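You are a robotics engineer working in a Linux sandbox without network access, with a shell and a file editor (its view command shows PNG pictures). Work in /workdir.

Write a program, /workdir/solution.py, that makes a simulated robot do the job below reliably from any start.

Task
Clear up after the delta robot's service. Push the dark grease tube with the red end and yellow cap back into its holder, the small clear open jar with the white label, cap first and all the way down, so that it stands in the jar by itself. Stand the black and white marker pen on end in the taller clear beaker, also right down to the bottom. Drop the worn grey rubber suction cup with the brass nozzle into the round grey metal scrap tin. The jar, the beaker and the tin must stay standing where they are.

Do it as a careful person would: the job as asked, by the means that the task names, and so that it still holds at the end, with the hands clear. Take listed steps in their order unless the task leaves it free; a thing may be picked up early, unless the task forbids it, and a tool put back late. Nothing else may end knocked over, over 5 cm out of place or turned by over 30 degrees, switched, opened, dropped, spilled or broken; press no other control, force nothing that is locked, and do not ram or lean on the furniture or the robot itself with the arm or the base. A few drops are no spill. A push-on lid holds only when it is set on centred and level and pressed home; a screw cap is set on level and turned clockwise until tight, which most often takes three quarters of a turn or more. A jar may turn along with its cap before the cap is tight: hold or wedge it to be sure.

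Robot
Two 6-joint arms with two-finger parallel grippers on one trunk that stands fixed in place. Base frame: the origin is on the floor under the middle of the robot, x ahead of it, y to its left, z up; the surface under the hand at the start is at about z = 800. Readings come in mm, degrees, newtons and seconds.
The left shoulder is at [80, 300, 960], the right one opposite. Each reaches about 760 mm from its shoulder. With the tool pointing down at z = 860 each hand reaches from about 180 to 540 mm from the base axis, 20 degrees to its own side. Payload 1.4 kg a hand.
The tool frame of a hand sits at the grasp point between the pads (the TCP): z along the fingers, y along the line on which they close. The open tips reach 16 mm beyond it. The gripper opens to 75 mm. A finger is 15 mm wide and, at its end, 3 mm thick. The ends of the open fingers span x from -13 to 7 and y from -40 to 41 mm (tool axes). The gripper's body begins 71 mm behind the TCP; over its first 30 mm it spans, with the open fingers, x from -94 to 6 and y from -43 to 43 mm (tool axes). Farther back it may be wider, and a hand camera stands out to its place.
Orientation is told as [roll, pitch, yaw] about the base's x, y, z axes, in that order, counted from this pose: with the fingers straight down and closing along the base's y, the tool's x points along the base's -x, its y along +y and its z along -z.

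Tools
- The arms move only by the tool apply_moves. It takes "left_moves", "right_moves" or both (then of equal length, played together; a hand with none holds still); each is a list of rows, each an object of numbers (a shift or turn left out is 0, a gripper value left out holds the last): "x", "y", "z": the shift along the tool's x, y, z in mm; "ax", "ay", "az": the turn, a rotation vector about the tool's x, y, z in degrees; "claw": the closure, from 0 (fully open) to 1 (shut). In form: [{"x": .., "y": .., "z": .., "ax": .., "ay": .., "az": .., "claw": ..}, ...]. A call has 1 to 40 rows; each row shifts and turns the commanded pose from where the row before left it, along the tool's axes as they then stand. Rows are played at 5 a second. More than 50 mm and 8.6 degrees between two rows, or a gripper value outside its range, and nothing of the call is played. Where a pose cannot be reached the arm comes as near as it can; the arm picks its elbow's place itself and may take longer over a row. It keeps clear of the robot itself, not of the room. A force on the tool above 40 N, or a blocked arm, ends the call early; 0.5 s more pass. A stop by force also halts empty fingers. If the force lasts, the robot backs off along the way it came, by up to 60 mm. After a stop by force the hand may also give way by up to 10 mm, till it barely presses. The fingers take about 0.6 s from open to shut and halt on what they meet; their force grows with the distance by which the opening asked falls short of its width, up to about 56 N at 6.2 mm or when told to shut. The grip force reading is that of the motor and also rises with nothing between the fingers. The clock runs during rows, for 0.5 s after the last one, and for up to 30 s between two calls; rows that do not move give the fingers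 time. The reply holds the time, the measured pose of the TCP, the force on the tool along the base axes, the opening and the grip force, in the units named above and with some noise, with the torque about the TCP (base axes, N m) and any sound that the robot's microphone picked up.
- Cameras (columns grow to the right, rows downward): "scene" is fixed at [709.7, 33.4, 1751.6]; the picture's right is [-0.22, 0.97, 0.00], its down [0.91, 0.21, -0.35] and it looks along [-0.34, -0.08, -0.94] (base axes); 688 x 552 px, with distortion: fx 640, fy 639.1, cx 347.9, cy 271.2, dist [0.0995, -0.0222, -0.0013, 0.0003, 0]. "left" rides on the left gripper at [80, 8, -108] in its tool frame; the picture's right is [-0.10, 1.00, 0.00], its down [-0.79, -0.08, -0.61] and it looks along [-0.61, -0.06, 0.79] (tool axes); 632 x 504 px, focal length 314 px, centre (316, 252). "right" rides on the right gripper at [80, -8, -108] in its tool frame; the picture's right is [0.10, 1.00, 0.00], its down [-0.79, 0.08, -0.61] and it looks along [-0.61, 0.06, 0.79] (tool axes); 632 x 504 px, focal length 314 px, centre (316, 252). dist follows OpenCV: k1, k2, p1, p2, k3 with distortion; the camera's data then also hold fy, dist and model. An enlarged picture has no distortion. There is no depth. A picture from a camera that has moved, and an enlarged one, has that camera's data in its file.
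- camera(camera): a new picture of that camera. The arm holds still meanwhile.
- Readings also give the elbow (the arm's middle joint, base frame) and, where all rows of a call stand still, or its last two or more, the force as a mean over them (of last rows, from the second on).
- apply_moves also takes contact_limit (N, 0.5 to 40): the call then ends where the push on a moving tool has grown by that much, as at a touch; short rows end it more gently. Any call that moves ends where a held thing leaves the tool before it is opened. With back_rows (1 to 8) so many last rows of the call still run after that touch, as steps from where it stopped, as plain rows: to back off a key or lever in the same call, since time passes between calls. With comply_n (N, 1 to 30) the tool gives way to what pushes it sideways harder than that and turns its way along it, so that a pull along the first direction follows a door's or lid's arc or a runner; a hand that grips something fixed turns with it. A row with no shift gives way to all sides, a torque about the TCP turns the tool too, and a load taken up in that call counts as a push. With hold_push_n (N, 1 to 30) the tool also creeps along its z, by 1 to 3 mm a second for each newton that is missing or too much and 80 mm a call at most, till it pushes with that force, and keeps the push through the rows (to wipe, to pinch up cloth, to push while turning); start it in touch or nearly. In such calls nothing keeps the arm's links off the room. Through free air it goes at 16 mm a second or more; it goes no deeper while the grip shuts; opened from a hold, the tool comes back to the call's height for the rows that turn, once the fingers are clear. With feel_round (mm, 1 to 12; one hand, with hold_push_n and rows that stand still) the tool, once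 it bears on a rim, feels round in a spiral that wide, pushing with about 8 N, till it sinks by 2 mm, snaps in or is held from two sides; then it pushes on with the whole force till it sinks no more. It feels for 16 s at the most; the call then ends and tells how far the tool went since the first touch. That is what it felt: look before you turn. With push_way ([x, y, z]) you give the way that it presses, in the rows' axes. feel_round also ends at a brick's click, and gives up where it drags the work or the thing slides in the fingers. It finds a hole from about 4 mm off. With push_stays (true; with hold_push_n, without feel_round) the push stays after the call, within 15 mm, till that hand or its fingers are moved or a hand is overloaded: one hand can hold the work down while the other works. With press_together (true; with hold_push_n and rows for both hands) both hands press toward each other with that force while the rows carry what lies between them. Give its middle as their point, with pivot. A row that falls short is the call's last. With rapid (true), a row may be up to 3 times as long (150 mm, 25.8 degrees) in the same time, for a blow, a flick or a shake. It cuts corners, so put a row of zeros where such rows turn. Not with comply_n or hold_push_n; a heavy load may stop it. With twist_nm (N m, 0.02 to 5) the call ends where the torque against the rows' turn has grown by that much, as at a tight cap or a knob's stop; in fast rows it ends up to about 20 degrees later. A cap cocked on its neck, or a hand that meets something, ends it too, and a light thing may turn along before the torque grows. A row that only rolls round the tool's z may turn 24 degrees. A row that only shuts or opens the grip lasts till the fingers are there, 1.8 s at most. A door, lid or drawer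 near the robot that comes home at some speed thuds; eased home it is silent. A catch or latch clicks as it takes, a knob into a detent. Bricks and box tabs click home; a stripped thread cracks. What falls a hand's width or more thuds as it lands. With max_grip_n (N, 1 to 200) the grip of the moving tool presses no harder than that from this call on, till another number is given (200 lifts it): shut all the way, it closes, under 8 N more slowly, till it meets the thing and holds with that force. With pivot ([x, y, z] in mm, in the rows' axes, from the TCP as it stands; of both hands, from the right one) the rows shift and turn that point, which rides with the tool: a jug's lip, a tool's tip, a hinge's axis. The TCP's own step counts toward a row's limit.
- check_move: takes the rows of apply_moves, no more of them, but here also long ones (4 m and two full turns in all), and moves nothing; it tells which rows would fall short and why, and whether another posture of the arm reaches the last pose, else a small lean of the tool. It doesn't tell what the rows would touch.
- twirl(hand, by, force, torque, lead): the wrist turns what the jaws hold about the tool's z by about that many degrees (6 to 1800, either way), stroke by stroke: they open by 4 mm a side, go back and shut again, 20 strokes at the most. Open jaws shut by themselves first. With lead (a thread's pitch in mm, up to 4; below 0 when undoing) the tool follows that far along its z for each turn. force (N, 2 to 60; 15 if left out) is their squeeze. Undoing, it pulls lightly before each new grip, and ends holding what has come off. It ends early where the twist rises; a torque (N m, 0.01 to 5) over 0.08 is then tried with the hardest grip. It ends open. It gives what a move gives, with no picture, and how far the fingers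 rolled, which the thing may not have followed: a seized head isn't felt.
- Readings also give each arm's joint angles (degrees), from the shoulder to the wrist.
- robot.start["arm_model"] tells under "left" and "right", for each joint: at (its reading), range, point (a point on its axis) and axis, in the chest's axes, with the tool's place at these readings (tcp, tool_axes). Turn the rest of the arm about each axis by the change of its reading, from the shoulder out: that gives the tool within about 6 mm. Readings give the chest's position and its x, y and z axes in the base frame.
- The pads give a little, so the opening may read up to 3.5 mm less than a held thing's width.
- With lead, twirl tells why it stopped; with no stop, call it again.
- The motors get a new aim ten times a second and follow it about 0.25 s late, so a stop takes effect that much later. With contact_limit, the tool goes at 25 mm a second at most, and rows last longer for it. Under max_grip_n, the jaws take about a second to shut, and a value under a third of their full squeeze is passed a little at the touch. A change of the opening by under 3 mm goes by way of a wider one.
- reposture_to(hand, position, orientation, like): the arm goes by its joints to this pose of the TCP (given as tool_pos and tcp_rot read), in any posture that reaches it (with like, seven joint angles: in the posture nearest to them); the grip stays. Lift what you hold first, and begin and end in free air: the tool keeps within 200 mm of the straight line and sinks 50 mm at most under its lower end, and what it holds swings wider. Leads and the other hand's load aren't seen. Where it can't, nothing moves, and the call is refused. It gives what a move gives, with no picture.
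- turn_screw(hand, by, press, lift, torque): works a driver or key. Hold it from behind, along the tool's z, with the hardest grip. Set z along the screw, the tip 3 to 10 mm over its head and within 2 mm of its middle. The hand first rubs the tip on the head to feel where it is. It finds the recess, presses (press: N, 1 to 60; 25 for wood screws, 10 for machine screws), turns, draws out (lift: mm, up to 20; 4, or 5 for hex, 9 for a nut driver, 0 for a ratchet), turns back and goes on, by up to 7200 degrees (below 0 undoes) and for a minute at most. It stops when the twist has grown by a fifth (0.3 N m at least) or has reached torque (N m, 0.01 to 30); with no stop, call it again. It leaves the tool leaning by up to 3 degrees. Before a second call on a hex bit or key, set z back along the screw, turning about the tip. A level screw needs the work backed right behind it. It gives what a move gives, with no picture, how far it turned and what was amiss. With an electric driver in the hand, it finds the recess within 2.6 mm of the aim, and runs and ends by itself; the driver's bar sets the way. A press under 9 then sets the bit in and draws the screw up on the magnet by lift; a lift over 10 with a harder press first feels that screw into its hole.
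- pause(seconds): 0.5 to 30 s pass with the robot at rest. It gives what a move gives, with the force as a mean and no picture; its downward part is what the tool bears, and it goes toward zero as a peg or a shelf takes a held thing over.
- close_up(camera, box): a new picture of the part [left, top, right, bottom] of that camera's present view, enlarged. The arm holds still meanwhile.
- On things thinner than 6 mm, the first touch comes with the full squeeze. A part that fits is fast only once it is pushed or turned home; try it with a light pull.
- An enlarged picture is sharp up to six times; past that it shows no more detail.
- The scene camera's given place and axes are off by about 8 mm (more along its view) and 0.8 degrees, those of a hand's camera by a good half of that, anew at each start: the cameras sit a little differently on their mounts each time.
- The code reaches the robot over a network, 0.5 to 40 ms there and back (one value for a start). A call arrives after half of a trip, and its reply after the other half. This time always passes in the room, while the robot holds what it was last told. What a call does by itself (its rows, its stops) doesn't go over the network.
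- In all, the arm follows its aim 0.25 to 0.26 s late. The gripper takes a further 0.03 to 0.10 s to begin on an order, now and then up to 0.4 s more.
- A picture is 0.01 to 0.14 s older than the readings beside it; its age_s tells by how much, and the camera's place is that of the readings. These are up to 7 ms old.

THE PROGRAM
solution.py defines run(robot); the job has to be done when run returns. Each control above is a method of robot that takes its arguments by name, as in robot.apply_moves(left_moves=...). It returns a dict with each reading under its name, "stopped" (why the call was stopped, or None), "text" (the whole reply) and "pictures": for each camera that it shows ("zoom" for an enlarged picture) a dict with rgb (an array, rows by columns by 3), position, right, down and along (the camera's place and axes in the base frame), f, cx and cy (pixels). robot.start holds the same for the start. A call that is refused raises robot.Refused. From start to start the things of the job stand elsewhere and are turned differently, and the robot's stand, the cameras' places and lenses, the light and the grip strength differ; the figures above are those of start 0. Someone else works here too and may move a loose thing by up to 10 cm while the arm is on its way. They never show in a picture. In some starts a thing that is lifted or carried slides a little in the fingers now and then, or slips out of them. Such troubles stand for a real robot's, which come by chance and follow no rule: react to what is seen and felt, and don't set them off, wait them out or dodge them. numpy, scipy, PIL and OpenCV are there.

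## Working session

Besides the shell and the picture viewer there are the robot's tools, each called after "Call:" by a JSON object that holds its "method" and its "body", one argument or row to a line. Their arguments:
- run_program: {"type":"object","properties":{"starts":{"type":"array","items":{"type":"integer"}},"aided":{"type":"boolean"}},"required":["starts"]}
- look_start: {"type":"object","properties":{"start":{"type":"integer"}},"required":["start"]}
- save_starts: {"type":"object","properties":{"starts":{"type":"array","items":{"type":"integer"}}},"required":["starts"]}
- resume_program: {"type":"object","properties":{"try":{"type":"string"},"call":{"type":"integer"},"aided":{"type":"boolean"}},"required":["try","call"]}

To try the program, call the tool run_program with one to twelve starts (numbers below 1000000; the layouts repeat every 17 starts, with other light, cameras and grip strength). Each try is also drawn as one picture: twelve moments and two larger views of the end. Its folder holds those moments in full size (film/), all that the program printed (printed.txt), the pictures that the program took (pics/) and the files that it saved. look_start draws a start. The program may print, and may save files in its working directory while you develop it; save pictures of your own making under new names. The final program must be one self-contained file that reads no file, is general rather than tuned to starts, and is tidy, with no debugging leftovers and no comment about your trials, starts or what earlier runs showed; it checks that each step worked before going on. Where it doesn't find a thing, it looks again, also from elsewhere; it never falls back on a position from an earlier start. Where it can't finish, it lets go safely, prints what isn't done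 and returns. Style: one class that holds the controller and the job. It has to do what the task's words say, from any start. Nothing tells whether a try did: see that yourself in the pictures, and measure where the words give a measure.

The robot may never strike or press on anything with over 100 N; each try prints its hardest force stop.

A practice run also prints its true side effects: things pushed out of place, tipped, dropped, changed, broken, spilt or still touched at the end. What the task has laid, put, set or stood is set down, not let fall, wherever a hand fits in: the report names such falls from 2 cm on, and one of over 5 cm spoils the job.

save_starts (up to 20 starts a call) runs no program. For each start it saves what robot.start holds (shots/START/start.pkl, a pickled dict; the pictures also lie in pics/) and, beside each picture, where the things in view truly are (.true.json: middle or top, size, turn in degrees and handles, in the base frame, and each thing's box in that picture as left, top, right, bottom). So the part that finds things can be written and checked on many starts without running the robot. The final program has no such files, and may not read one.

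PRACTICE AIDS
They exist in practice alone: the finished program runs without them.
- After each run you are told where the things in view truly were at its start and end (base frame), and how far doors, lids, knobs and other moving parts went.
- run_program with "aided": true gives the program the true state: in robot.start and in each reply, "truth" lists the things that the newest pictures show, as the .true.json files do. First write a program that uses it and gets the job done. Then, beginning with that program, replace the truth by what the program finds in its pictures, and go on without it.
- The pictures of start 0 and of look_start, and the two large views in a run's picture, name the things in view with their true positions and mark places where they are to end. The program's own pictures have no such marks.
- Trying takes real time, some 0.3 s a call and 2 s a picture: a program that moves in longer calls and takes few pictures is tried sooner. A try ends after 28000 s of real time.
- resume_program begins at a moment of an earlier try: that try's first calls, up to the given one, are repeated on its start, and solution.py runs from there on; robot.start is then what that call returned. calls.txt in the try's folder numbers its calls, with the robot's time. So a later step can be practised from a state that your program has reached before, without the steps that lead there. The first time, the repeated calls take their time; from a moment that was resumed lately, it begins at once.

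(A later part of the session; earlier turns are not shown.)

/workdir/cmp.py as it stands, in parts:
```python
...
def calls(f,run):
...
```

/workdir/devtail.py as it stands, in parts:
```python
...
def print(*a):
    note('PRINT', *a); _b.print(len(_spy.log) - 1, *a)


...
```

Call:
{"method": "run_program", "body": {
  "starts": [1029,1030,1031,1032,1033,1034,1035,1036],
  "aided": false
}}

```text
start 1029: the program ran to its end; ended at 192 s after 164 calls; force stops 0; side effects: none; picture: runs/018_start1029/film.png
truly, at the start (base frame, mm): grease tube middle [420.0, 200.0, 875.0], turned -90.0 degrees; nut jar middle [480.0, 70.0, 834.0], turned -90.0 degrees; worn suction cup middle [508.0, -186.0, 823.0], turned -127.0 degrees; scrap tin middle [663.0, -55.0, 830.0], turned -60.0 degrees; marker pen middle [370.0, -70.0, 809.0], turned -90.0 degrees; water beaker middle [515.0, -52.0, 850.0], turned -81.0 degrees; down key middle [538.0, -292.0, 867.0], slid to -0.0 (shut 0.0, open 4.0); out key middle [530.0, -385.0, 867.0], slid to -0.0 (shut 0.0, open 4.0); jog-left key middle [574.0, -342.0, 867.0], slid to -0.0 (shut 0.0, open 4.0); red reject tray middle [590.0, 350.0, 815.0], turned -93.0 degrees; up key middle [608.0, -292.0, 867.0], slid to -0.0 (shut 0.0, open 4.0); jog-right key middle [574.0, -428.0, 867.0], slid to -0.0 (shut 0.0, open 4.0); home key middle [538.0, -480.0, 867.0], slid to -0.0 (shut 0.0, open 4.0); sample tile middle [590.0, 185.0, 809.0], turned -89.0 degrees; in key middle [616.0, -385.0, 867.0], slid to -0.0 (shut 0.0, open 4.0); blue tile tray middle [590.0, 185.0, 815.0], turned -88.0 degrees
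truly, at the end (base frame, mm): grease tube middle [484.0, 68.0, 879.0], turned -50.0 degrees; nut jar middle [480.0, 70.0, 834.0], turned -90.0 degrees; worn suction cup middle [666.0, -37.0, 837.0], turned -53.0 degrees; scrap tin middle [663.0, -55.0, 830.0], turned -60.0 degrees; marker pen middle [515.0, -50.0, 871.0], turned 26.0 degrees; water beaker middle [515.0, -52.0, 850.0], turned -81.0 degrees; down key middle [538.0, -292.0, 867.0], slid to -0.0 (shut 0.0, open 4.0); out key middle [530.0, -385.0, 867.0], slid to -0.0 (shut 0.0, open 4.0); spray bottle trigger middle [514.0, 516.0, 1025.0], turned to -0.0 degrees (shut 0.0, open 20.0); jog-left key middle [574.0, -342.0, 867.0], slid to -0.0 (shut 0.0, open 4.0); home key middle [538.0, -480.0, 867.0], slid to -0.0 (shut 0.0, open 4.0); jog-right key middle [574.0, -428.0, 867.0], slid to -0.0 (shut 0.0, open 4.0); up key middle [608.0, -292.0, 867.0], slid to -0.0 (shut 0.0, open 4.0); spray bottle middle [550.0, 510.0, 935.0], turned -10.0 degrees; red reject tray middle [590.0, 350.0, 815.0], turned -93.0 degrees; sample tile middle [590.0, 185.0, 809.0], turned -89.0 degrees
truly, parts that move: down key slides from 0 (shut) to 4 (open) mm: -0 at the start, -0 to -0 on the way, -0 at the end; out key slides from 0 (shut) to 4 (open) mm: -0 at the start, -0 to -0 on the way, -0 at the end; jog-left key slides from 0 (shut) to 4 (open) mm: -0 at the start, -0 to -0 on the way, -0 at the end; up key slides from 0 (shut) to 4 (open) mm: -0 at the start, -0 to -0 on the way, -0 at the end; jog-right key slides from 0 (shut) to 4 (open) mm: -0 at the start, -0 to -0 on the way, -0 at the end; home key slides from 0 (shut) to 4 (open) mm: -0 at the start, -0 to -0 on the way, -0 at the end; in key slides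 from 0 (shut) to 4 (open) mm: -0 at the start, -0 to -0 on the way, -0 at the end; cycle stop key slides from 0 (shut) to 4 (open) mm: -0 at the start, -0 to -0 on the way, -0 at the end

start 1030: the program ran to its end; ended at 172 s after 150 calls; force stops 0; side effects: none; picture: runs/018_start1030/film.png
truly, at the start (base frame, mm): grease tube middle [420.0, 200.0, 875.0], turned -90.0 degrees; nut jar middle [480.0, 70.0, 834.0], turned -90.0 degrees; worn suction cup middle [531.0, -172.0, 823.0], turned 27.0 degrees; scrap tin middle [708.0, -92.0, 830.0], turned -41.0 degrees; marker pen middle [370.0, -70.0, 809.0], turned -90.0 degrees; water beaker middle [509.0, -33.0, 850.0], turned -69.0 degrees; down key middle [538.0, -292.0, 867.0], slid to -0.0 (shut 0.0, open 4.0); out key middle [530.0, -385.0, 867.0], slid to -0.0 (shut 0.0, open 4.0); jog-left key middle [574.0, -342.0, 867.0], slid to -0.0 (shut 0.0, open 4.0); up key middle [608.0, -292.0, 867.0], slid to -0.0 (shut 0.0, open 4.0); red reject tray middle [590.0, 350.0, 815.0], turned -93.0 degrees; jog-right key middle [574.0, -428.0, 867.0], slid to -0.0 (shut 0.0, open 4.0); home key middle [538.0, -480.0, 867.0], slid to -0.0 (shut 0.0, open 4.0); in key middle [616.0, -385.0, 867.0], slid to -0.0 (shut 0.0, open 4.0); sample tile middle [590.0, 185.0, 809.0], turned -89.0 degrees; blue tile tray middle [590.0, 185.0, 815.0], turned -88.0 degrees
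truly, at the end (base frame, mm): grease tube middle [481.0, 69.0, 879.0], turned -30.0 degrees; nut jar middle [480.0, 70.0, 834.0], turned -90.0 degrees; worn suction cup middle [720.0, -89.0, 838.0], turned 73.0 degrees; scrap tin middle [708.0, -92.0, 830.0], turned -41.0 degrees; marker pen middle [507.0, -37.0, 871.0], turned 35.0 degrees; water beaker middle [509.0, -33.0, 850.0], turned -69.0 degrees; down key middle [538.0, -292.0, 867.0], slid to -0.0 (shut 0.0, open 4.0); out key middle [530.0, -385.0, 867.0], slid to -0.0 (shut 0.0, open 4.0); spray bottle trigger middle [514.0, 516.0, 1025.0], turned to -0.0 degrees (shut 0.0, open 20.0); jog-left key middle [574.0, -342.0, 867.0], slid to -0.0 (shut 0.0, open 4.0); home key middle [538.0, -480.0, 867.0], slid to -0.0 (shut 0.0, open 4.0); jog-right key middle [574.0, -428.0, 867.0], slid to -0.0 (shut 0.0, open 4.0); up key middle [608.0, -292.0, 867.0], slid to -0.0 (shut 0.0, open 4.0); spray bottle middle [550.0, 510.0, 935.0], turned -10.0 degrees; red reject tray middle [590.0, 350.0, 815.0], turned -93.0 degrees; in key middle [616.0, -385.0, 867.0], slid to -0.0 (shut 0.0, open 4.0)
truly, parts that move: down key slides from 0 (shut) to 4 (open) mm: -0 at the start, -0 to -0 on the way, -0 at the end; out key slides from 0 (shut) to 4 (open) mm: -0 at the start, -0 to -0 on the way, -0 at the end; jog-left key slides from 0 (shut) to 4 (open) mm: -0 at the start, -0 to -0 on the way, -0 at the end; up key slides from 0 (shut) to 4 (open) mm: -0 at the start, -0 to -0 on the way, -0 at the end; jog-right key slides from 0 (shut) to 4 (open) mm: -0 at the start, -0 to -0 on the way, -0 at the end; home key slides from 0 (shut) to 4 (open) mm: -0 at the start, -0 to -0 on the way, -0 at the end; in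 key slides from 0 (shut) to 4 (open) mm: -0 at the start, -0 to -0 on the way, -0 at the end; turn key slides from 0 (shut) to 4 (open) mm: -0 at the start, -0 to -0 on the way, -0 at the end

start 1031: the program ran to its end; ended at 186 s after 149 calls; force stops 0; side effects: none; picture: runs/018_start1031/film.png
truly, at the start (base frame, mm): grease tube middle [420.0, 250.0, 875.0], turned -90.0 degrees; nut jar middle [480.0, 120.0, 834.0], turned -90.0 degrees; worn suction cup middle [480.0, -153.0, 823.0], turned 41.0 degrees; scrap tin middle [647.0, 42.0, 830.0], turned -83.0 degrees; marker pen middle [370.0, -20.0, 809.0], turned -90.0 degrees; water beaker middle [598.0, -120.0, 850.0], turned -50.0 degrees; out key middle [530.0, -335.0, 867.0], slid to -0.0 (shut 0.0, open 4.0); down key middle [538.0, -242.0, 867.0], slid to -0.0 (shut 0.0, open 4.0); jog-left key middle [574.0, -292.0, 867.0], slid to -0.0 (shut 0.0, open 4.0); home key middle [538.0, -430.0, 867.0], slid to -0.0 (shut 0.0, open 4.0); jog-right key middle [574.0, -378.0, 867.0], slid to -0.0 (shut 0.0, open 4.0); up key middle [608.0, -242.0, 867.0], slid to -0.0 (shut 0.0, open 4.0); in key middle [616.0, -335.0, 867.0], slid to -0.0 (shut 0.0, open 4.0); cycle stop key middle [538.0, -485.0, 867.0], slid to -0.0 (shut 0.0, open 4.0); turn key middle [602.0, -430.0, 867.0], slid to -0.0 (shut 0.0, open 4.0); start key middle [602.0, -485.0, 867.0], slid to -0.0 (shut 0.0, open 4.0)
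truly, at the end (base frame, mm): grease tube middle [483.0, 124.0, 879.0], turned -139.0 degrees; nut jar middle [480.0, 120.0, 834.0], turned -90.0 degrees; worn suction cup middle [648.0, 55.0, 837.0], turned 31.0 degrees; scrap tin middle [647.0, 43.0, 830.0], turned -83.0 degrees; marker pen middle [600.0, -119.0, 871.0], turned -15.0 degrees; water beaker middle [598.0, -120.0, 850.0], turned -50.0 degrees; out key middle [530.0, -335.0, 867.0], slid to -0.0 (shut 0.0, open 4.0); down key middle [538.0, -242.0, 867.0], slid to -0.0 (shut 0.0, open 4.0); jog-left key middle [574.0, -292.0, 867.0], slid to -0.0 (shut 0.0, open 4.0); home key middle [538.0, -430.0, 867.0], slid to -0.0 (shut 0.0, open 4.0); jog-right key middle [574.0, -378.0, 867.0], slid to -0.0 (shut 0.0, open 4.0); cycle stop key middle [538.0, -485.0, 867.0], slid to -0.0 (shut 0.0, open 4.0); up key middle [608.0, -242.0, 867.0], slid to -0.0 (shut 0.0, open 4.0); spray bottle trigger middle [514.0, 566.0, 1025.0], turned to -0.0 degrees (shut 0.0, open 20.0); in key middle [616.0, -335.0, 867.0], slid to -0.0 (shut 0.0, open 4.0); sample tile middle [590.0, 235.0, 809.0], turned -89.0 degrees
truly, parts that move: out key slides from 0 (shut) to 4 (open) mm: -0 at the start, -0 to -0 on the way, -0 at the end; down key slides from 0 (shut) to 4 (open) mm: -0 at the start, -0 to -0 on the way, -0 at the end; jog-left key slides from 0 (shut) to 4 (open) mm: -0 at the start, -0 to -0 on the way, -0 at the end; home key slides from 0 (shut) to 4 (open) mm: -0 at the start, -0 to -0 on the way, -0 at the end; jog-right key slides from 0 (shut) to 4 (open) mm: -0 at the start, -0 to -0 on the way, -0 at the end; up key slides from 0 (shut) to 4 (open) mm: -0 at the start, -0 to -0 on the way, -0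 at the end; in key slides from 0 (shut) to 4 (open) mm: -0 at the start, -0 to -0 on the way, -0 at the end; cycle stop key slides from 0 (shut) to 4 (open) mm: -0 at the start, -0 to -0 on the way, -0 at the end

start 1032: the program ran to its end; ended at 211 s after 189 calls; force stops 0; side effects: none; picture: runs/018_start1032/film.png
truly, at the start (base frame, mm): grease tube middle [420.0, 200.0, 875.0], turned -90.0 degrees; nut jar middle [480.0, 70.0, 834.0], turned -90.0 degrees; worn suction cup middle [549.0, -162.0, 823.0], turned -152.0 degrees; scrap tin middle [697.0, -98.0, 830.0], turned 7.0 degrees; marker pen middle [370.0, -70.0, 809.0], turned -90.0 degrees; water beaker middle [527.0, -23.0, 850.0], turned 8.0 degrees; down key middle [538.0, -292.0, 867.0], slid to -0.0 (shut 0.0, open 4.0); out key middle [530.0, -385.0, 867.0], slid to -0.0 (shut 0.0, open 4.0); jog-left key middle [574.0, -342.0, 867.0], slid to -0.0 (shut 0.0, open 4.0); up key middle [608.0, -292.0, 867.0], slid to -0.0 (shut 0.0, open 4.0); red reject tray middle [590.0, 350.0, 815.0], turned -93.0 degrees; jog-right key middle [574.0, -428.0, 867.0], slid to -0.0 (shut 0.0, open 4.0); home key middle [538.0, -480.0, 867.0], slid to -0.0 (shut 0.0, open 4.0); sample tile middle [590.0, 185.0, 809.0], turned -89.0 degrees; blue tile tray middle [590.0, 185.0, 815.0], turned -88.0 degrees; in key middle [616.0, -385.0, 867.0], slid to -0.0 (shut 0.0, open 4.0)
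truly, at the end (base frame, mm): grease tube middle [484.0, 68.0, 879.0], turned -30.0 degrees; nut jar middle [480.0, 70.0, 834.0], turned -90.0 degrees; worn suction cup middle [715.0, -93.0, 837.0], turned -150.0 degrees; scrap tin middle [697.0, -98.0, 830.0], turned 7.0 degrees; marker pen middle [529.0, -20.0, 871.0], turned 173.0 degrees; water beaker middle [527.0, -23.0, 850.0], turned 7.0 degrees; down key middle [538.0, -292.0, 867.0], slid to -0.0 (shut 0.0, open 4.0); out key middle [530.0, -385.0, 867.0], slid to -0.0 (shut 0.0, open 4.0); spray bottle trigger middle [514.0, 516.0, 1025.0], turned to -0.0 degrees (shut 0.0, open 20.0); jog-left key middle [574.0, -342.0, 867.0], slid to -0.0 (shut 0.0, open 4.0); home key middle [538.0, -480.0, 867.0], slid to -0.0 (shut 0.0, open 4.0); up key middle [608.0, -292.0, 867.0], slid to -0.0 (shut 0.0, open 4.0); jog-right key middle [574.0, -428.0, 867.0], slid to -0.0 (shut 0.0, open 4.0); spray bottle middle [550.0, 510.0, 935.0], turned -10.0 degrees; red reject tray middle [590.0, 350.0, 815.0], turned -93.0 degrees; in key middle [616.0, -385.0, 867.0], slid to -0.0 (shut 0.0, open 4.0)
truly, parts that move: down key slides from 0 (shut) to 4 (open) mm: -0 at the start, -0 to -0 on the way, -0 at the end; out key slides from 0 (shut) to 4 (open) mm: -0 at the start, -0 to -0 on the way, -0 at the end; jog-left key slides from 0 (shut) to 4 (open) mm: -0 at the start, -0 to -0 on the way, -0 at the end; up key slides from 0 (shut) to 4 (open) mm: -0 at the start, -0 to -0 on the way, -0 at the end; jog-right key slides from 0 (shut) to 4 (open) mm: -0 at the start, -0 to -0 on the way, -0 at the end; home key slides from 0 (shut) to 4 (open) mm: -0 at the start, -0 to -0 on the way, -0 at the end; in key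 slides from 0 (shut) to 4 (open) mm: -0 at the start, -0 to -0 on the way, -0 at the end; turn key slides from 0 (shut) to 4 (open) mm: -0 at the start, -0 to -0 on the way, -0 at the end

start 1033: the program ran to its end; ended at 189 s after 159 calls; force stops 0; side effects: none; picture: runs/018_start1033/film.png
truly, at the start (base frame, mm): grease tube middle [470.0, 200.0, 875.0], turned -90.0 degrees; nut jar middle [530.0, 70.0, 834.0], turned -90.0 degrees; worn suction cup middle [584.0, -180.0, 823.0], turned 51.0 degrees; scrap tin middle [711.0, -36.0, 830.0], turned -46.0 degrees; marker pen middle [420.0, -70.0, 809.0], turned -90.0 degrees; water beaker middle [576.0, -35.0, 850.0], turned -43.0 degrees; down key middle [588.0, -292.0, 867.0], slid to -0.0 (shut 0.0, open 4.0); jog-right key middle [624.0, -428.0, 867.0], slid to -0.0 (shut 0.0, open 4.0); red reject tray middle [640.0, 350.0, 815.0], turned -93.0 degrees; home key middle [588.0, -480.0, 867.0], slid to -0.0 (shut 0.0, open 4.0); up key middle [658.0, -292.0, 867.0], slid to -0.0 (shut 0.0, open 4.0); sample tile middle [640.0, 185.0, 809.0], turned -89.0 degrees; in key middle [666.0, -385.0, 867.0], slid to -0.0 (shut 0.0, open 4.0); blue tile tray middle [640.0, 185.0, 815.0], turned -88.0 degrees; spray bottle middle [600.0, 510.0, 935.0], turned -10.0 degrees; cycle stop key middle [588.0, -535.0, 867.0], slid to -0.0 (shut 0.0, open 4.0)
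truly, at the end (base frame, mm): grease tube middle [532.0, 68.0, 879.0], turned -30.0 degrees; nut jar middle [530.0, 70.0, 834.0], turned -90.0 degrees; worn suction cup middle [720.0, -28.0, 838.0], turned 54.0 degrees; scrap tin middle [711.0, -36.0, 830.0], turned -46.0 degrees; marker pen middle [576.0, -34.0, 871.0], turned 35.0 degrees; water beaker middle [576.0, -35.0, 850.0], turned -43.0 degrees; down key middle [588.0, -292.0, 867.0], slid to -0.0 (shut 0.0, open 4.0); out key middle [580.0, -385.0, 867.0], slid to -0.0 (shut 0.0, open 4.0); spray bottle trigger middle [564.0, 516.0, 1025.0], turned to -0.0 degrees (shut 0.0, open 20.0); jog-left key middle [624.0, -342.0, 867.0], slid to -0.0 (shut 0.0, open 4.0); home key middle [588.0, -480.0, 867.0], slid to -0.0 (shut 0.0, open 4.0); jog-right key middle [624.0, -428.0, 867.0], slid to -0.0 (shut 0.0, open 4.0); up key middle [658.0, -292.0, 867.0], slid to -0.0 (shut 0.0, open 4.0); spray bottle middle [600.0, 510.0, 935.0], turned -10.0 degrees; red reject tray middle [640.0, 350.0, 815.0], turned -93.0 degrees; sample tile middle [640.0, 185.0, 809.0], turned -89.0 degrees
truly, parts that move: down key slides from 0 (shut) to 4 (open) mm: -0 at the start, -0 to -0 on the way, -0 at the end; jog-right key slides from 0 (shut) to 4 (open) mm: -0 at the start, -0 to -0 on the way, -0 at the end; home key slides from 0 (shut) to 4 (open) mm: -0 at the start, -0 to -0 on the way, -0 at the end; up key slides from 0 (shut) to 4 (open) mm: -0 at the start, -0 to -0 on the way, -0 at the end; in key slides from 0 (shut) to 4 (open) mm: -0 at the start, -0 to -0 on the way, -0 at the end; cycle stop key slides from 0 (shut) to 4 (open) mm: -0 at the start, -0 to -0 on the way, -0 at the end; turn key slides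 from 0 (shut) to 4 (open) mm: -0 at the start, -0 to -0 on the way, -0 at the end; start key slides from 0 (shut) to 4 (open) mm: -0 at the start, -0 to -0 on the way, -0 at the end

start 1034: the program ran to its end; ended at 177 s after 148 calls; force stops 0; side effects: none; picture: runs/018_start1034/film.png
truly, at the start (base frame, mm): grease tube middle [420.0, 200.0, 875.0], turned -90.0 degrees; nut jar middle [480.0, 70.0, 834.0], turned -90.0 degrees; worn suction cup middle [539.0, -204.0, 823.0], turned 130.0 degrees; scrap tin middle [616.0, -93.0, 830.0], turned 4.0 degrees; marker pen middle [370.0, -70.0, 809.0], turned -90.0 degrees; water beaker middle [479.0, -96.0, 850.0], turned 101.0 degrees; down key middle [538.0, -292.0, 867.0], slid to -0.0 (shut 0.0, open 4.0); up key middle [608.0, -292.0, 867.0], slid to -0.0 (shut 0.0, open 4.0); red reject tray middle [590.0, 350.0, 815.0], turned -93.0 degrees; home key middle [538.0, -480.0, 867.0], slid to -0.0 (shut 0.0, open 4.0); sample tile middle [590.0, 185.0, 809.0], turned -89.0 degrees; blue tile tray middle [590.0, 185.0, 815.0], turned -88.0 degrees; spray bottle middle [550.0, 510.0, 935.0], turned -10.0 degrees; turn key middle [602.0, -480.0, 867.0], slid to -0.0 (shut 0.0, open 4.0); tile chip middle [614.0, -114.0, 809.0], turned 4.0 degrees; start key middle [602.0, -535.0, 867.0], slid to -0.0 (shut 0.0, open 4.0)
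truly, at the end (base frame, mm): grease tube middle [485.0, 67.0, 879.0], turned -31.0 degrees; nut jar middle [480.0, 70.0, 834.0], turned -90.0 degrees; worn suction cup middle [634.0, -93.0, 836.0], turned 57.0 degrees; scrap tin middle [616.0, -93.0, 830.0], turned 4.0 degrees; marker pen middle [483.0, -93.0, 871.0], turned 35.0 degrees; water beaker middle [479.0, -96.0, 850.0], turned 101.0 degrees; down key middle [538.0, -292.0, 867.0], slid to -0.0 (shut 0.0, open 4.0); out key middle [530.0, -385.0, 867.0], slid to -0.0 (shut 0.0, open 4.0); spray bottle trigger middle [514.0, 516.0, 1025.0], turned to -0.0 degrees (shut 0.0, open 20.0); jog-left key middle [574.0, -342.0, 867.0], slid to -0.0 (shut 0.0, open 4.0); home key middle [538.0, -480.0, 867.0], slid to -0.0 (shut 0.0, open 4.0); jog-right key middle [574.0, -428.0, 867.0], slid to -0.0 (shut 0.0, open 4.0); up key middle [608.0, -292.0, 867.0], slid to -0.0 (shut 0.0, open 4.0); spray bottle middle [550.0, 510.0, 935.0], turned -10.0 degrees; red reject tray middle [590.0, 350.0, 815.0], turned -93.0 degrees; in key middle [616.0, -385.0, 867.0], slid to -0.0 (shut 0.0, open 4.0)
truly, parts that move: down key slides from 0 (shut) to 4 (open) mm: -0 at the start, -0 to -0 on the way, -0 at the end; up key slides from 0 (shut) to 4 (open) mm: -0 at the start, -0 to -0 on the way, -0 at the end; home key slides from 0 (shut) to 4 (open) mm: -0 at the start, -0 to -0 on the way, -0 at the end; turn key slides from 0 (shut) to 4 (open) mm: -0 at the start, -0 to -0 on the way, -0 at the end; start key slides from 0 (shut) to 4 (open) mm: -0 at the start, -0 to -0 on the way, -0 at the end; mode dial turns from 0 (shut) to 90 (open) degrees: 45 at the start, 45 to 45 on the way, 45 at the end; out key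 slides from 0 (shut) to 4 (open) mm: -0 at the start, -0 to -0 on the way, -0 at the end; jog-left key slides from 0 (shut) to 4 (open) mm: -0 at the start, -0 to -0 on the way, -0 at the end

start 1035: the program ran to its end; ended at 162 s after 139 calls; force stops 0; side effects: none; picture: runs/018_start1035/film.png
truly, at the start (base frame, mm): grease tube middle [420.0, 250.0, 875.0], turned -90.0 degrees; nut jar middle [480.0, 120.0, 834.0], turned -90.0 degrees; worn suction cup middle [546.0, -134.0, 823.0], turned -4.0 degrees; scrap tin middle [699.0, -31.0, 830.0], turned 68.0 degrees; marker pen middle [370.0, -20.0, 809.0], turned -90.0 degrees; water beaker middle [480.0, 4.0, 850.0], turned 67.0 degrees; out key middle [530.0, -335.0, 867.0], slid to -0.0 (shut 0.0, open 4.0); down key middle [538.0, -242.0, 867.0], slid to -0.0 (shut 0.0, open 4.0); jog-left key middle [574.0, -292.0, 867.0], slid to -0.0 (shut 0.0, open 4.0); home key middle [538.0, -430.0, 867.0], slid to -0.0 (shut 0.0, open 4.0); jog-right key middle [574.0, -378.0, 867.0], slid to -0.0 (shut 0.0, open 4.0); up key middle [608.0, -242.0, 867.0], slid to -0.0 (shut 0.0, open 4.0); in key middle [616.0, -335.0, 867.0], slid to -0.0 (shut 0.0, open 4.0); cycle stop key middle [538.0, -485.0, 867.0], slid to -0.0 (shut 0.0, open 4.0); turn key middle [602.0, -430.0, 867.0], slid to -0.0 (shut 0.0, open 4.0); start key middle [602.0, -485.0, 867.0], slid to -0.0 (shut 0.0, open 4.0)
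truly, at the end (base frame, mm): grease tube middle [481.0, 125.0, 879.0], turned -140.0 degrees; nut jar middle [480.0, 120.0, 834.0], turned -90.0 degrees; worn suction cup middle [712.0, -33.0, 838.0], turned 29.0 degrees; scrap tin middle [699.0, -31.0, 830.0], turned 68.0 degrees; marker pen middle [480.0, 8.0, 871.0], turned 36.0 degrees; water beaker middle [480.0, 4.0, 850.0], turned 67.0 degrees; out key middle [530.0, -335.0, 867.0], slid to -0.0 (shut 0.0, open 4.0); down key middle [538.0, -242.0, 867.0], slid to -0.0 (shut 0.0, open 4.0); jog-left key middle [574.0, -292.0, 867.0], slid to -0.0 (shut 0.0, open 4.0); home key middle [538.0, -430.0, 867.0], slid to -0.0 (shut 0.0, open 4.0); jog-right key middle [574.0, -378.0, 867.0], slid to -0.0 (shut 0.0, open 4.0); cycle stop key middle [538.0, -485.0, 867.0], slid to -0.0 (shut 0.0, open 4.0); up key middle [608.0, -242.0, 867.0], slid to -0.0 (shut 0.0, open 4.0); spray bottle trigger middle [514.0, 566.0, 1025.0], turned to -0.0 degrees (shut 0.0, open 20.0); in key middle [616.0, -335.0, 867.0], slid to -0.0 (shut 0.0, open 4.0); sample tile middle [590.0, 235.0, 809.0], turned -89.0 degrees
truly, parts that move: out key slides from 0 (shut) to 4 (open) mm: -0 at the start, -0 to -0 on the way, -0 at the end; down key slides from 0 (shut) to 4 (open) mm: -0 at the start, -0 to -0 on the way, -0 at the end; jog-left key slides from 0 (shut) to 4 (open) mm: -0 at the start, -0 to -0 on the way, -0 at the end; home key slides from 0 (shut) to 4 (open) mm: -0 at the start, -0 to -0 on the way, -0 at the end; jog-right key slides from 0 (shut) to 4 (open) mm: -0 at the start, -0 to -0 on the way, -0 at the end; up key slides from 0 (shut) to 4 (open) mm: -0 at the start, -0 to -0 on the way, -0 at the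 end; in key slides from 0 (shut) to 4 (open) mm: -0 at the start, -0 to -0 on the way, -0 at the end; cycle stop key slides from 0 (shut) to 4 (open) mm: -0 at the start, -0 to -0 on the way, -0 at the end

start 1036: the program ran to its end; ended at 184 s after 154 calls; force stops 0; side effects: none; picture: runs/018_start1036/film.png
truly, at the start (base frame, mm): grease tube middle [420.0, 200.0, 875.0], turned -90.0 degrees; nut jar middle [480.0, 70.0, 834.0], turned -90.0 degrees; worn suction cup middle [515.0, -201.0, 823.0], turned 109.0 degrees; scrap tin middle [713.0, -83.0, 830.0], turned 61.0 degrees; marker pen middle [370.0, -70.0, 809.0], turned -90.0 degrees; water beaker middle [519.0, -67.0, 850.0], turned 26.0 degrees; down key middle [538.0, -292.0, 867.0], slid to -0.0 (shut 0.0, open 4.0); out key middle [530.0, -385.0, 867.0], slid to -0.0 (shut 0.0, open 4.0); jog-left key middle [574.0, -342.0, 867.0], slid to -0.0 (shut 0.0, open 4.0); up key middle [608.0, -292.0, 867.0], slid to -0.0 (shut 0.0, open 4.0); red reject tray middle [590.0, 350.0, 815.0], turned -93.0 degrees; jog-right key middle [574.0, -428.0, 867.0], slid to -0.0 (shut 0.0, open 4.0); home key middle [538.0, -480.0, 867.0], slid to -0.0 (shut 0.0, open 4.0); in key middle [616.0, -385.0, 867.0], slid to -0.0 (shut 0.0, open 4.0); sample tile middle [590.0, 185.0, 809.0], turned -89.0 degrees; blue tile tray middle [590.0, 185.0, 815.0], turned -88.0 degrees
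truly, at the end (base frame, mm): grease tube middle [482.0, 68.0, 879.0], turned -31.0 degrees; nut jar middle [480.0, 70.0, 834.0], turned -90.0 degrees; worn suction cup middle [725.0, -69.0, 838.0], turned 178.0 degrees; scrap tin middle [714.0, -83.0, 830.0], turned 61.0 degrees; marker pen middle [521.0, -68.0, 871.0], turned 34.0 degrees; water beaker middle [519.0, -67.0, 850.0], turned 26.0 degrees; down key middle [538.0, -292.0, 867.0], slid to -0.0 (shut 0.0, open 4.0); out key middle [530.0, -385.0, 867.0], slid to -0.0 (shut 0.0, open 4.0); spray bottle trigger middle [514.0, 516.0, 1025.0], turned to -0.0 degrees (shut 0.0, open 20.0); jog-left key middle [574.0, -342.0, 867.0], slid to -0.0 (shut 0.0, open 4.0); home key middle [538.0, -480.0, 867.0], slid to -0.0 (shut 0.0, open 4.0); jog-right key middle [574.0, -428.0, 867.0], slid to -0.0 (shut 0.0, open 4.0); up key middle [608.0, -292.0, 867.0], slid to -0.0 (shut 0.0, open 4.0); spray bottle middle [550.0, 510.0, 935.0], turned -10.0 degrees; red reject tray middle [590.0, 350.0, 815.0], turned -93.0 degrees; in key middle [616.0, -385.0, 867.0], slid to -0.0 (shut 0.0, open 4.0)
truly, parts that move: down key slides from 0 (shut) to 4 (open) mm: -0 at the start, -0 to -0 on the way, -0 at the end; out key slides from 0 (shut) to 4 (open) mm: -0 at the start, -0 to -0 on the way, -0 at the end; jog-left key slides from 0 (shut) to 4 (open) mm: -0 at the start, -0 to -0 on the way, -0 at the end; up key slides from 0 (shut) to 4 (open) mm: -0 at the start, -0 to -0 on the way, -0 at the end; jog-right key slides from 0 (shut) to 4 (open) mm: -0 at the start, -0 to -0 on the way, -0 at the end; home key slides from 0 (shut) to 4 (open) mm: -0 at the start, -0 to -0 on the way, -0 at the end; in key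 slides from 0 (shut) to 4 (open) mm: -0 at the start, -0 to -0 on the way, -0 at the end; turn key slides from 0 (shut) to 4 (open) mm: -0 at the start, -0 to -0 on the way, -0 at the end
```

View /workdir/runs/017_start1028/film.png

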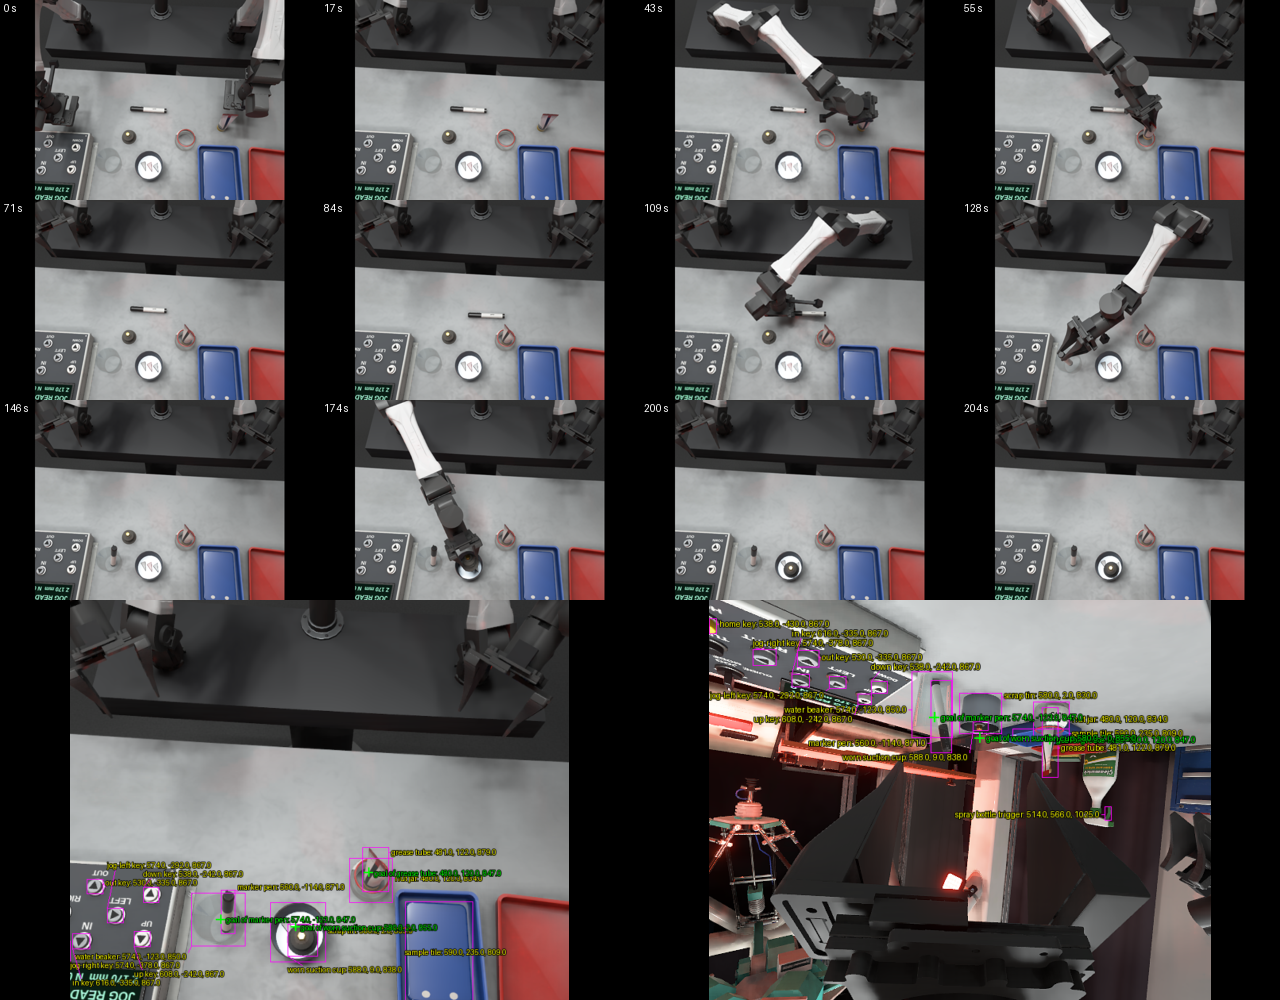

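```bash
cd /workdir && python3 - <<'E'
import glob,cv2,numpy as np
ds=sorted(glob.glob('runs/017_start*')+glob.glob('runs/018_start*'))
tiles=[]
for d in ds:
    fs=sorted(glob.glob(d+'/pics/*zoom.png'))[-3:]
    row=np.hstack([cv2.resize(cv2.imread(f),(210,168),interpolation=cv2.INTER_AREA) for f in fs]); cv2.putText(row,d[-4:],(5,22),0,0.7,(0,0,255),2); tiles.append(np.pad(row,((0,4),(0,8),(0,0))))
tiles.append(np.zeros_like(tiles[0]))
cv2.imwrite('tmp/ends017.png',np.vstack([np.hstack(tiles[i:i+3]) for i in range(0,18,3)]))
E
ls runs/017_start1021; head -c 1500 runs/017_start1021/calls.txt; echo; cat runs/01[78]_*/printed.txt | head; cmp solution.py runs/018_start1036/solution.py && echo same
```

```text
calls.txt
film
film.png
pics
printed.txt
solution.py
1 2.0 s apply_moves
2 5.3 s apply_moves
3 7.1 s apply_moves
4 10.4 s apply_moves
5 10.4 s camera
6 10.8 s close_up
7 11.5 s close_up
8 12.1 s close_up
9 13.8 s close_up
10 15.6 s close_up
11 16.4 s close_up
12 16.5 s camera
13 17.1 s camera
14 17.9 s camera
15 22.0 s apply_moves
16 22.0 s camera
17 22.5 s camera
18 24.6 s apply_moves
19 25.5 s apply_moves
20 26.4 s apply_moves
21 27.3 s apply_moves
22 27.3 s camera
23 29.2 s apply_moves
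24 29.3 s camera
25 32.2 s apply_moves
26 33.9 s apply_moves
27 35.4 s apply_moves
28 35.4 s camera
29 40.4 s apply_moves
30 40.4 s camera
31 40.4 s camera
32 40.4 s camera
33 57.3 s camera
34 57.8 s camera
35 59.9 s apply_moves
36 59.9 s camera
37 60.3 s camera
38 62.8 s apply_moves
39 62.8 s camera
40 63.3 s camera
41 63.6 s camera
42 65.4 s apply_moves
43 66.7 s apply_moves
44 67.7 s apply_moves
45 68.6 s apply_moves
46 69.5 s apply_moves
47 69.5 s camera
48 70.1 s camera
49 70.4 s camera
50 72.4 s apply_moves
51 73.3 s apply_moves
52 74.2 s apply_moves
53 75.1 s apply_moves
54 75.1 s camera
55 75.8 s camera
56 76.2 s camera
57 78.3 s apply_moves
58 79.2 s apply_moves
59 80.1 s apply_moves
60 81.0 s apply_moves
61 82.3 s apply_moves
62 83.9 s apply_moves
63 86.0 s apply_moves
64 89.8 s apply_moves
65 89.8 s camera
66 90.3 s close_up
67 90.8 s close_up
68 91.4 s camera
69 98.0 s apply_moves
70 98.0 s camera
71 98.4 s camera
72 100.4 s apply_moves
73 101.3 s apply_moves
74 102.2 s apply_moves
75 103.1 s apply_moves
76 103.1 s camera
77 104.9 
same
```

View /workdir/tmp/ends017.png

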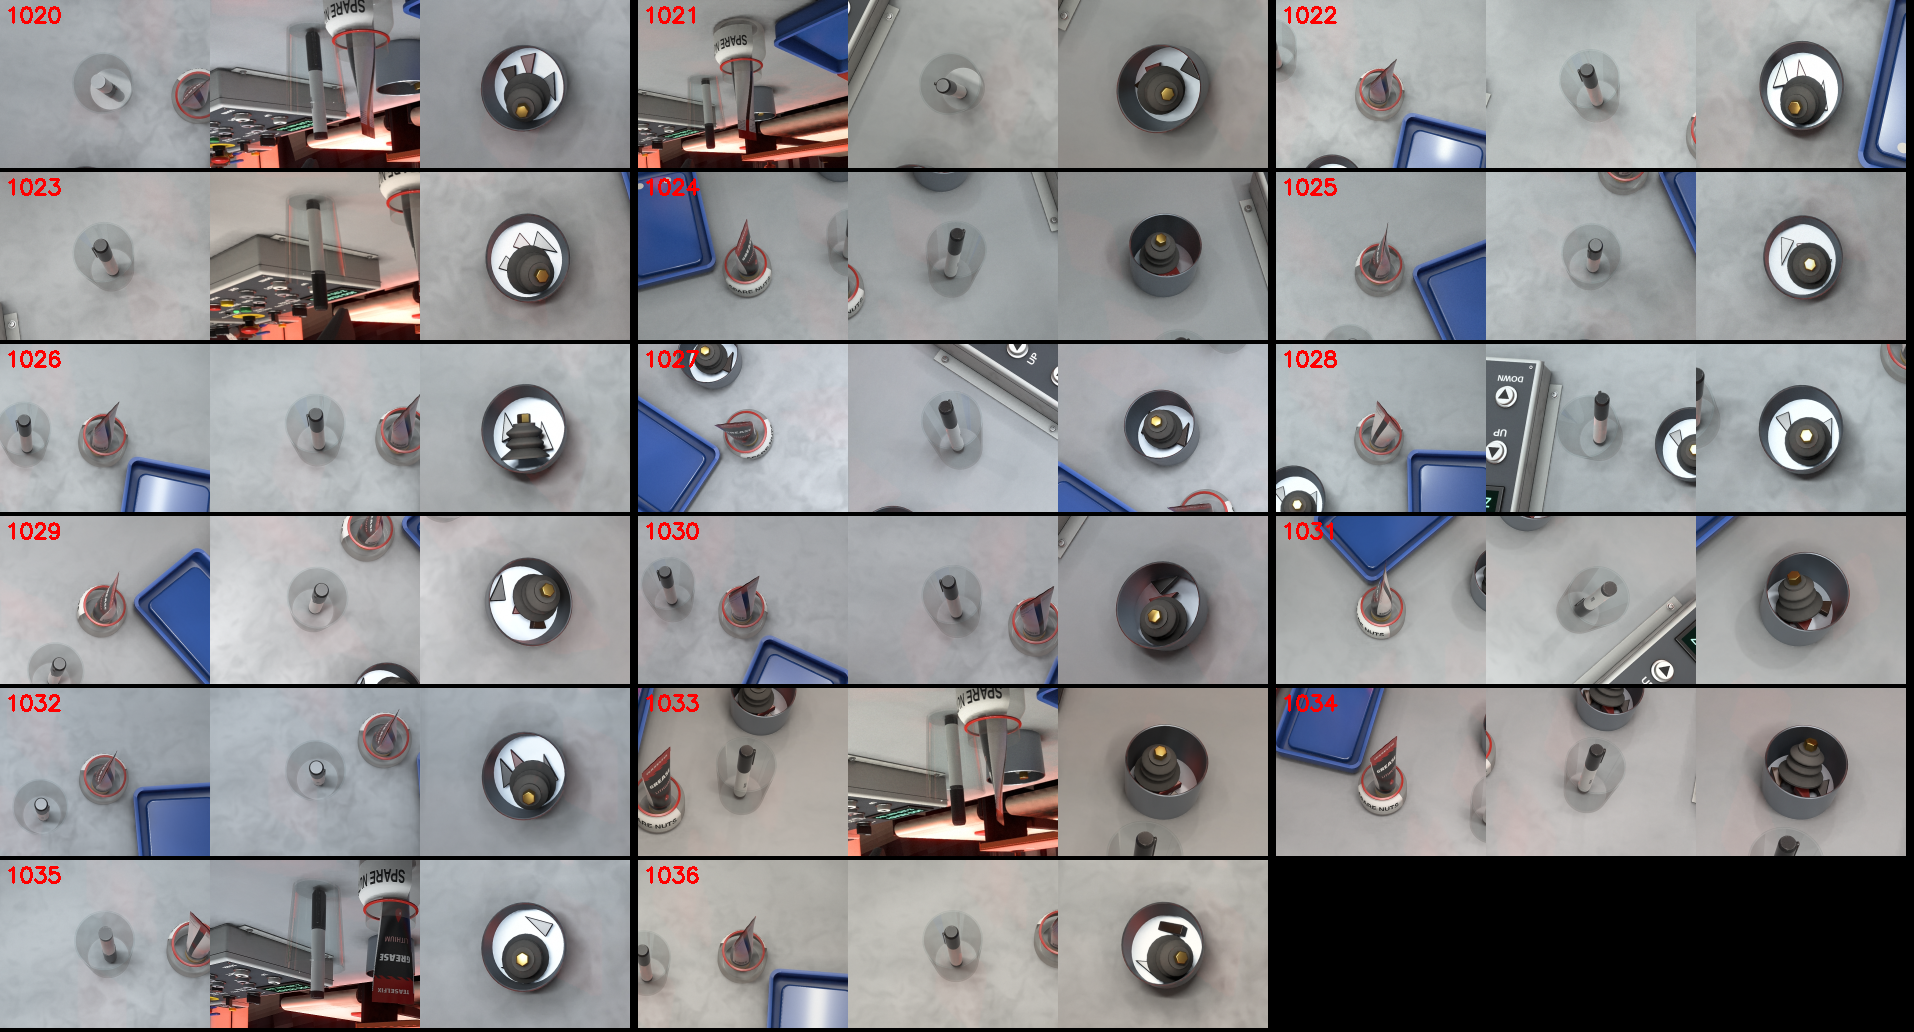

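```bash
cd /workdir && python3 - <<'E'
import glob,os
for d in sorted(glob.glob('runs/017_start*')+glob.glob('runs/018_start*')):
    rows=[l.split() for l in open(d+'/calls.txt') if l[0].isdigit()]
    pics={int(os.path.basename(f)[:3]):os.path.basename(f)[4:-4] for f in glob.glob(d+'/pics/*.png')}
    seq='';prev=0
    names=[pics[k] for k in sorted(pics) if k>0]; it=iter(names)
    for r in rows:
        t=float(r[1]); dt=t-prev; prev=t
        c='.' if r[3]=='apply_moves' else {'scene':'S','left':'l','right':'r','zoom':'z'}[next(it)]
        if c!='.' and dt>2.5: seq+=f'[{dt:.0f}s@{t:.0f}]'
        seq+=c
    print(d[-4:],seq)
E
```

```text
1020 ....SzzzzzzlrS.ll....l..l...l.lrS..lrS....lrS......SzzS.rr..r...r...r.rlS.....rlS..rlS........SzzS.rr.r..r...r.rlS..rlS....rlS.......SzSzzSzzSz
1021 ....SzzzzzzlrS.ll....l.l...l.lrS[17s@57]rS.Sl.lrS.....lrS....lrS........SzzS.rr....r..r...r..rlS.....rlS....rlS......SzS.rr...r....r.......r.rlS.....rlS..rlS........SzSzzSzSz
1022 ....SzzzzzzlrSz.ll....l.l...l.lrS...lrS....lrS........SzS.rr....r...r...r..rlS..rlS....rlS......SzzS.rr....r...r...r.rlS.....rlS....rlS........SzSzSzSz
1023 ....Szzzz[3s@17]zzlrS.ll..l.l...lrS.lrS...lrS....lrS........SzS.rr....r..r...r..rlS..rlS.rlS.....SzzS.rr....r....r.....r.rlS.....rlS....rlS.......SzSzSzzSz
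1024 ....SzzzzzzlrS.ll....l....l...l.lrS....lrS..lrS.....SzS.rr..r..r...r..rlS..rlS.rlS......SzS.rr..r....r...r.rlS..rlS....rlS......SzSzSzSz
1025 ....Szzz[3s@15]zzzzlrS.l.l....l....l...l.lrS...lrS..lrS........SzS.rr....r....r...r..rlS..rlS..rlS.....SzS.rr.r....r...r.rlS...rlS....rlS.......SzSzSzSz
1026 ....SzzzzzzlrS.ll..l....l...l.lrS...lrS....lrS......SzS.r.r....r...r.......r..rlS.....rlS....rlS........SzzS.rr....r....r...r..rlS..rlS.....rlS........SzSzSzSz
1027 ....Szzzz[3s@17]zzlrS.r.r.r....r...rlS.rlS.....rlS..rlS........SzS.rr..r....r...r..rlS.....rlS..rlS........SzS.l.l...l..l...l.lrS.....lrS....lrS.....SzSzSzSz
1028 ....SzzzzzzzzlrSz.rr...r....r.......r.rlS....rlS.rlS......SzzS.rS..Sz.l.l....l....l...l.lrS....lrS....lrS......SzzS.rr..r....r...r.rlS.....rlS....rlS.......SzSzSzSz
1029 ....SzzzzzzlrS.ll....l....l...l...Sz.ll..l....l...l.lrS...lrS....lrS......SzS.rr....r..r...r..rlS.....rlS..rlS.....SzS.rr....r..r...r.rlS..rlS....rlS.......SzSzSzSz
1030 ....SzzzzzzlrS.ll....l...l...l.lrS...lrS....lrS........SzzS.rr....r..r...r..rlS....rlS..rlS........SzS.rr....r..r...r.rlS.....rlS...rlS.......SzSzSzSz
1031 ....SzzzzzzlrS.r.r....r....r...r.rlS....rlS..rlS.....SzS.rr....r....r...r.rlS..rlS.rlS........SzS.rSr..Sz.rr..r.r...r.rlS....rlS....rlS......SzSzSzSz
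1032 ....SzzzzzzzlrSzz.ll....l...l...l.lrS.....lrS...lrS......SzS.rr....r..Sz.rr..r..r...r..rlS...rlS.Sr.rlS..rlS.Sz.Szr.rlS...rlS....rlS......SzS.rr....r....r...r.rlS..rlS....rlS.......SzSzSzSz
1033 ....SzzzzzzlrS.ll....l....l.....l.lrS.....lrS.lrS........SzS.rr....r..r...r..rlS.....rlS..rlS.......SzzS.rSr..Sz.rr..r....r...r.rlS..rlS....rlS.......SzSzSzzSz
1034 ....SzzzzzzlrS.l.l...l...l...l.lrS.....lrS..lrS......SzS.rr....r..r...r..rlS..rlS....rlS......SzS.rr..r....r......r.rlS.....rlS...rlS.......SzSzSzSz
1035 ....SzzzzzzlrS.rr....r..r...r.rlS..rlS.rlS.....SzS.rr...r..r...r.rlS..rlS.rlS........SzS.rr....r....r...r.rlS.....rlS....rlS......SzSzSzzSz
1036 ....SzzzzzzlrS.ll....l....l...l.lrS.....lrS....lrS.......SzS.rr....r..r...r..rlS.....rlS....rlS......SzS.rr....r....r...r.rlS.....rlS....rlS......SzSzSzSz
```

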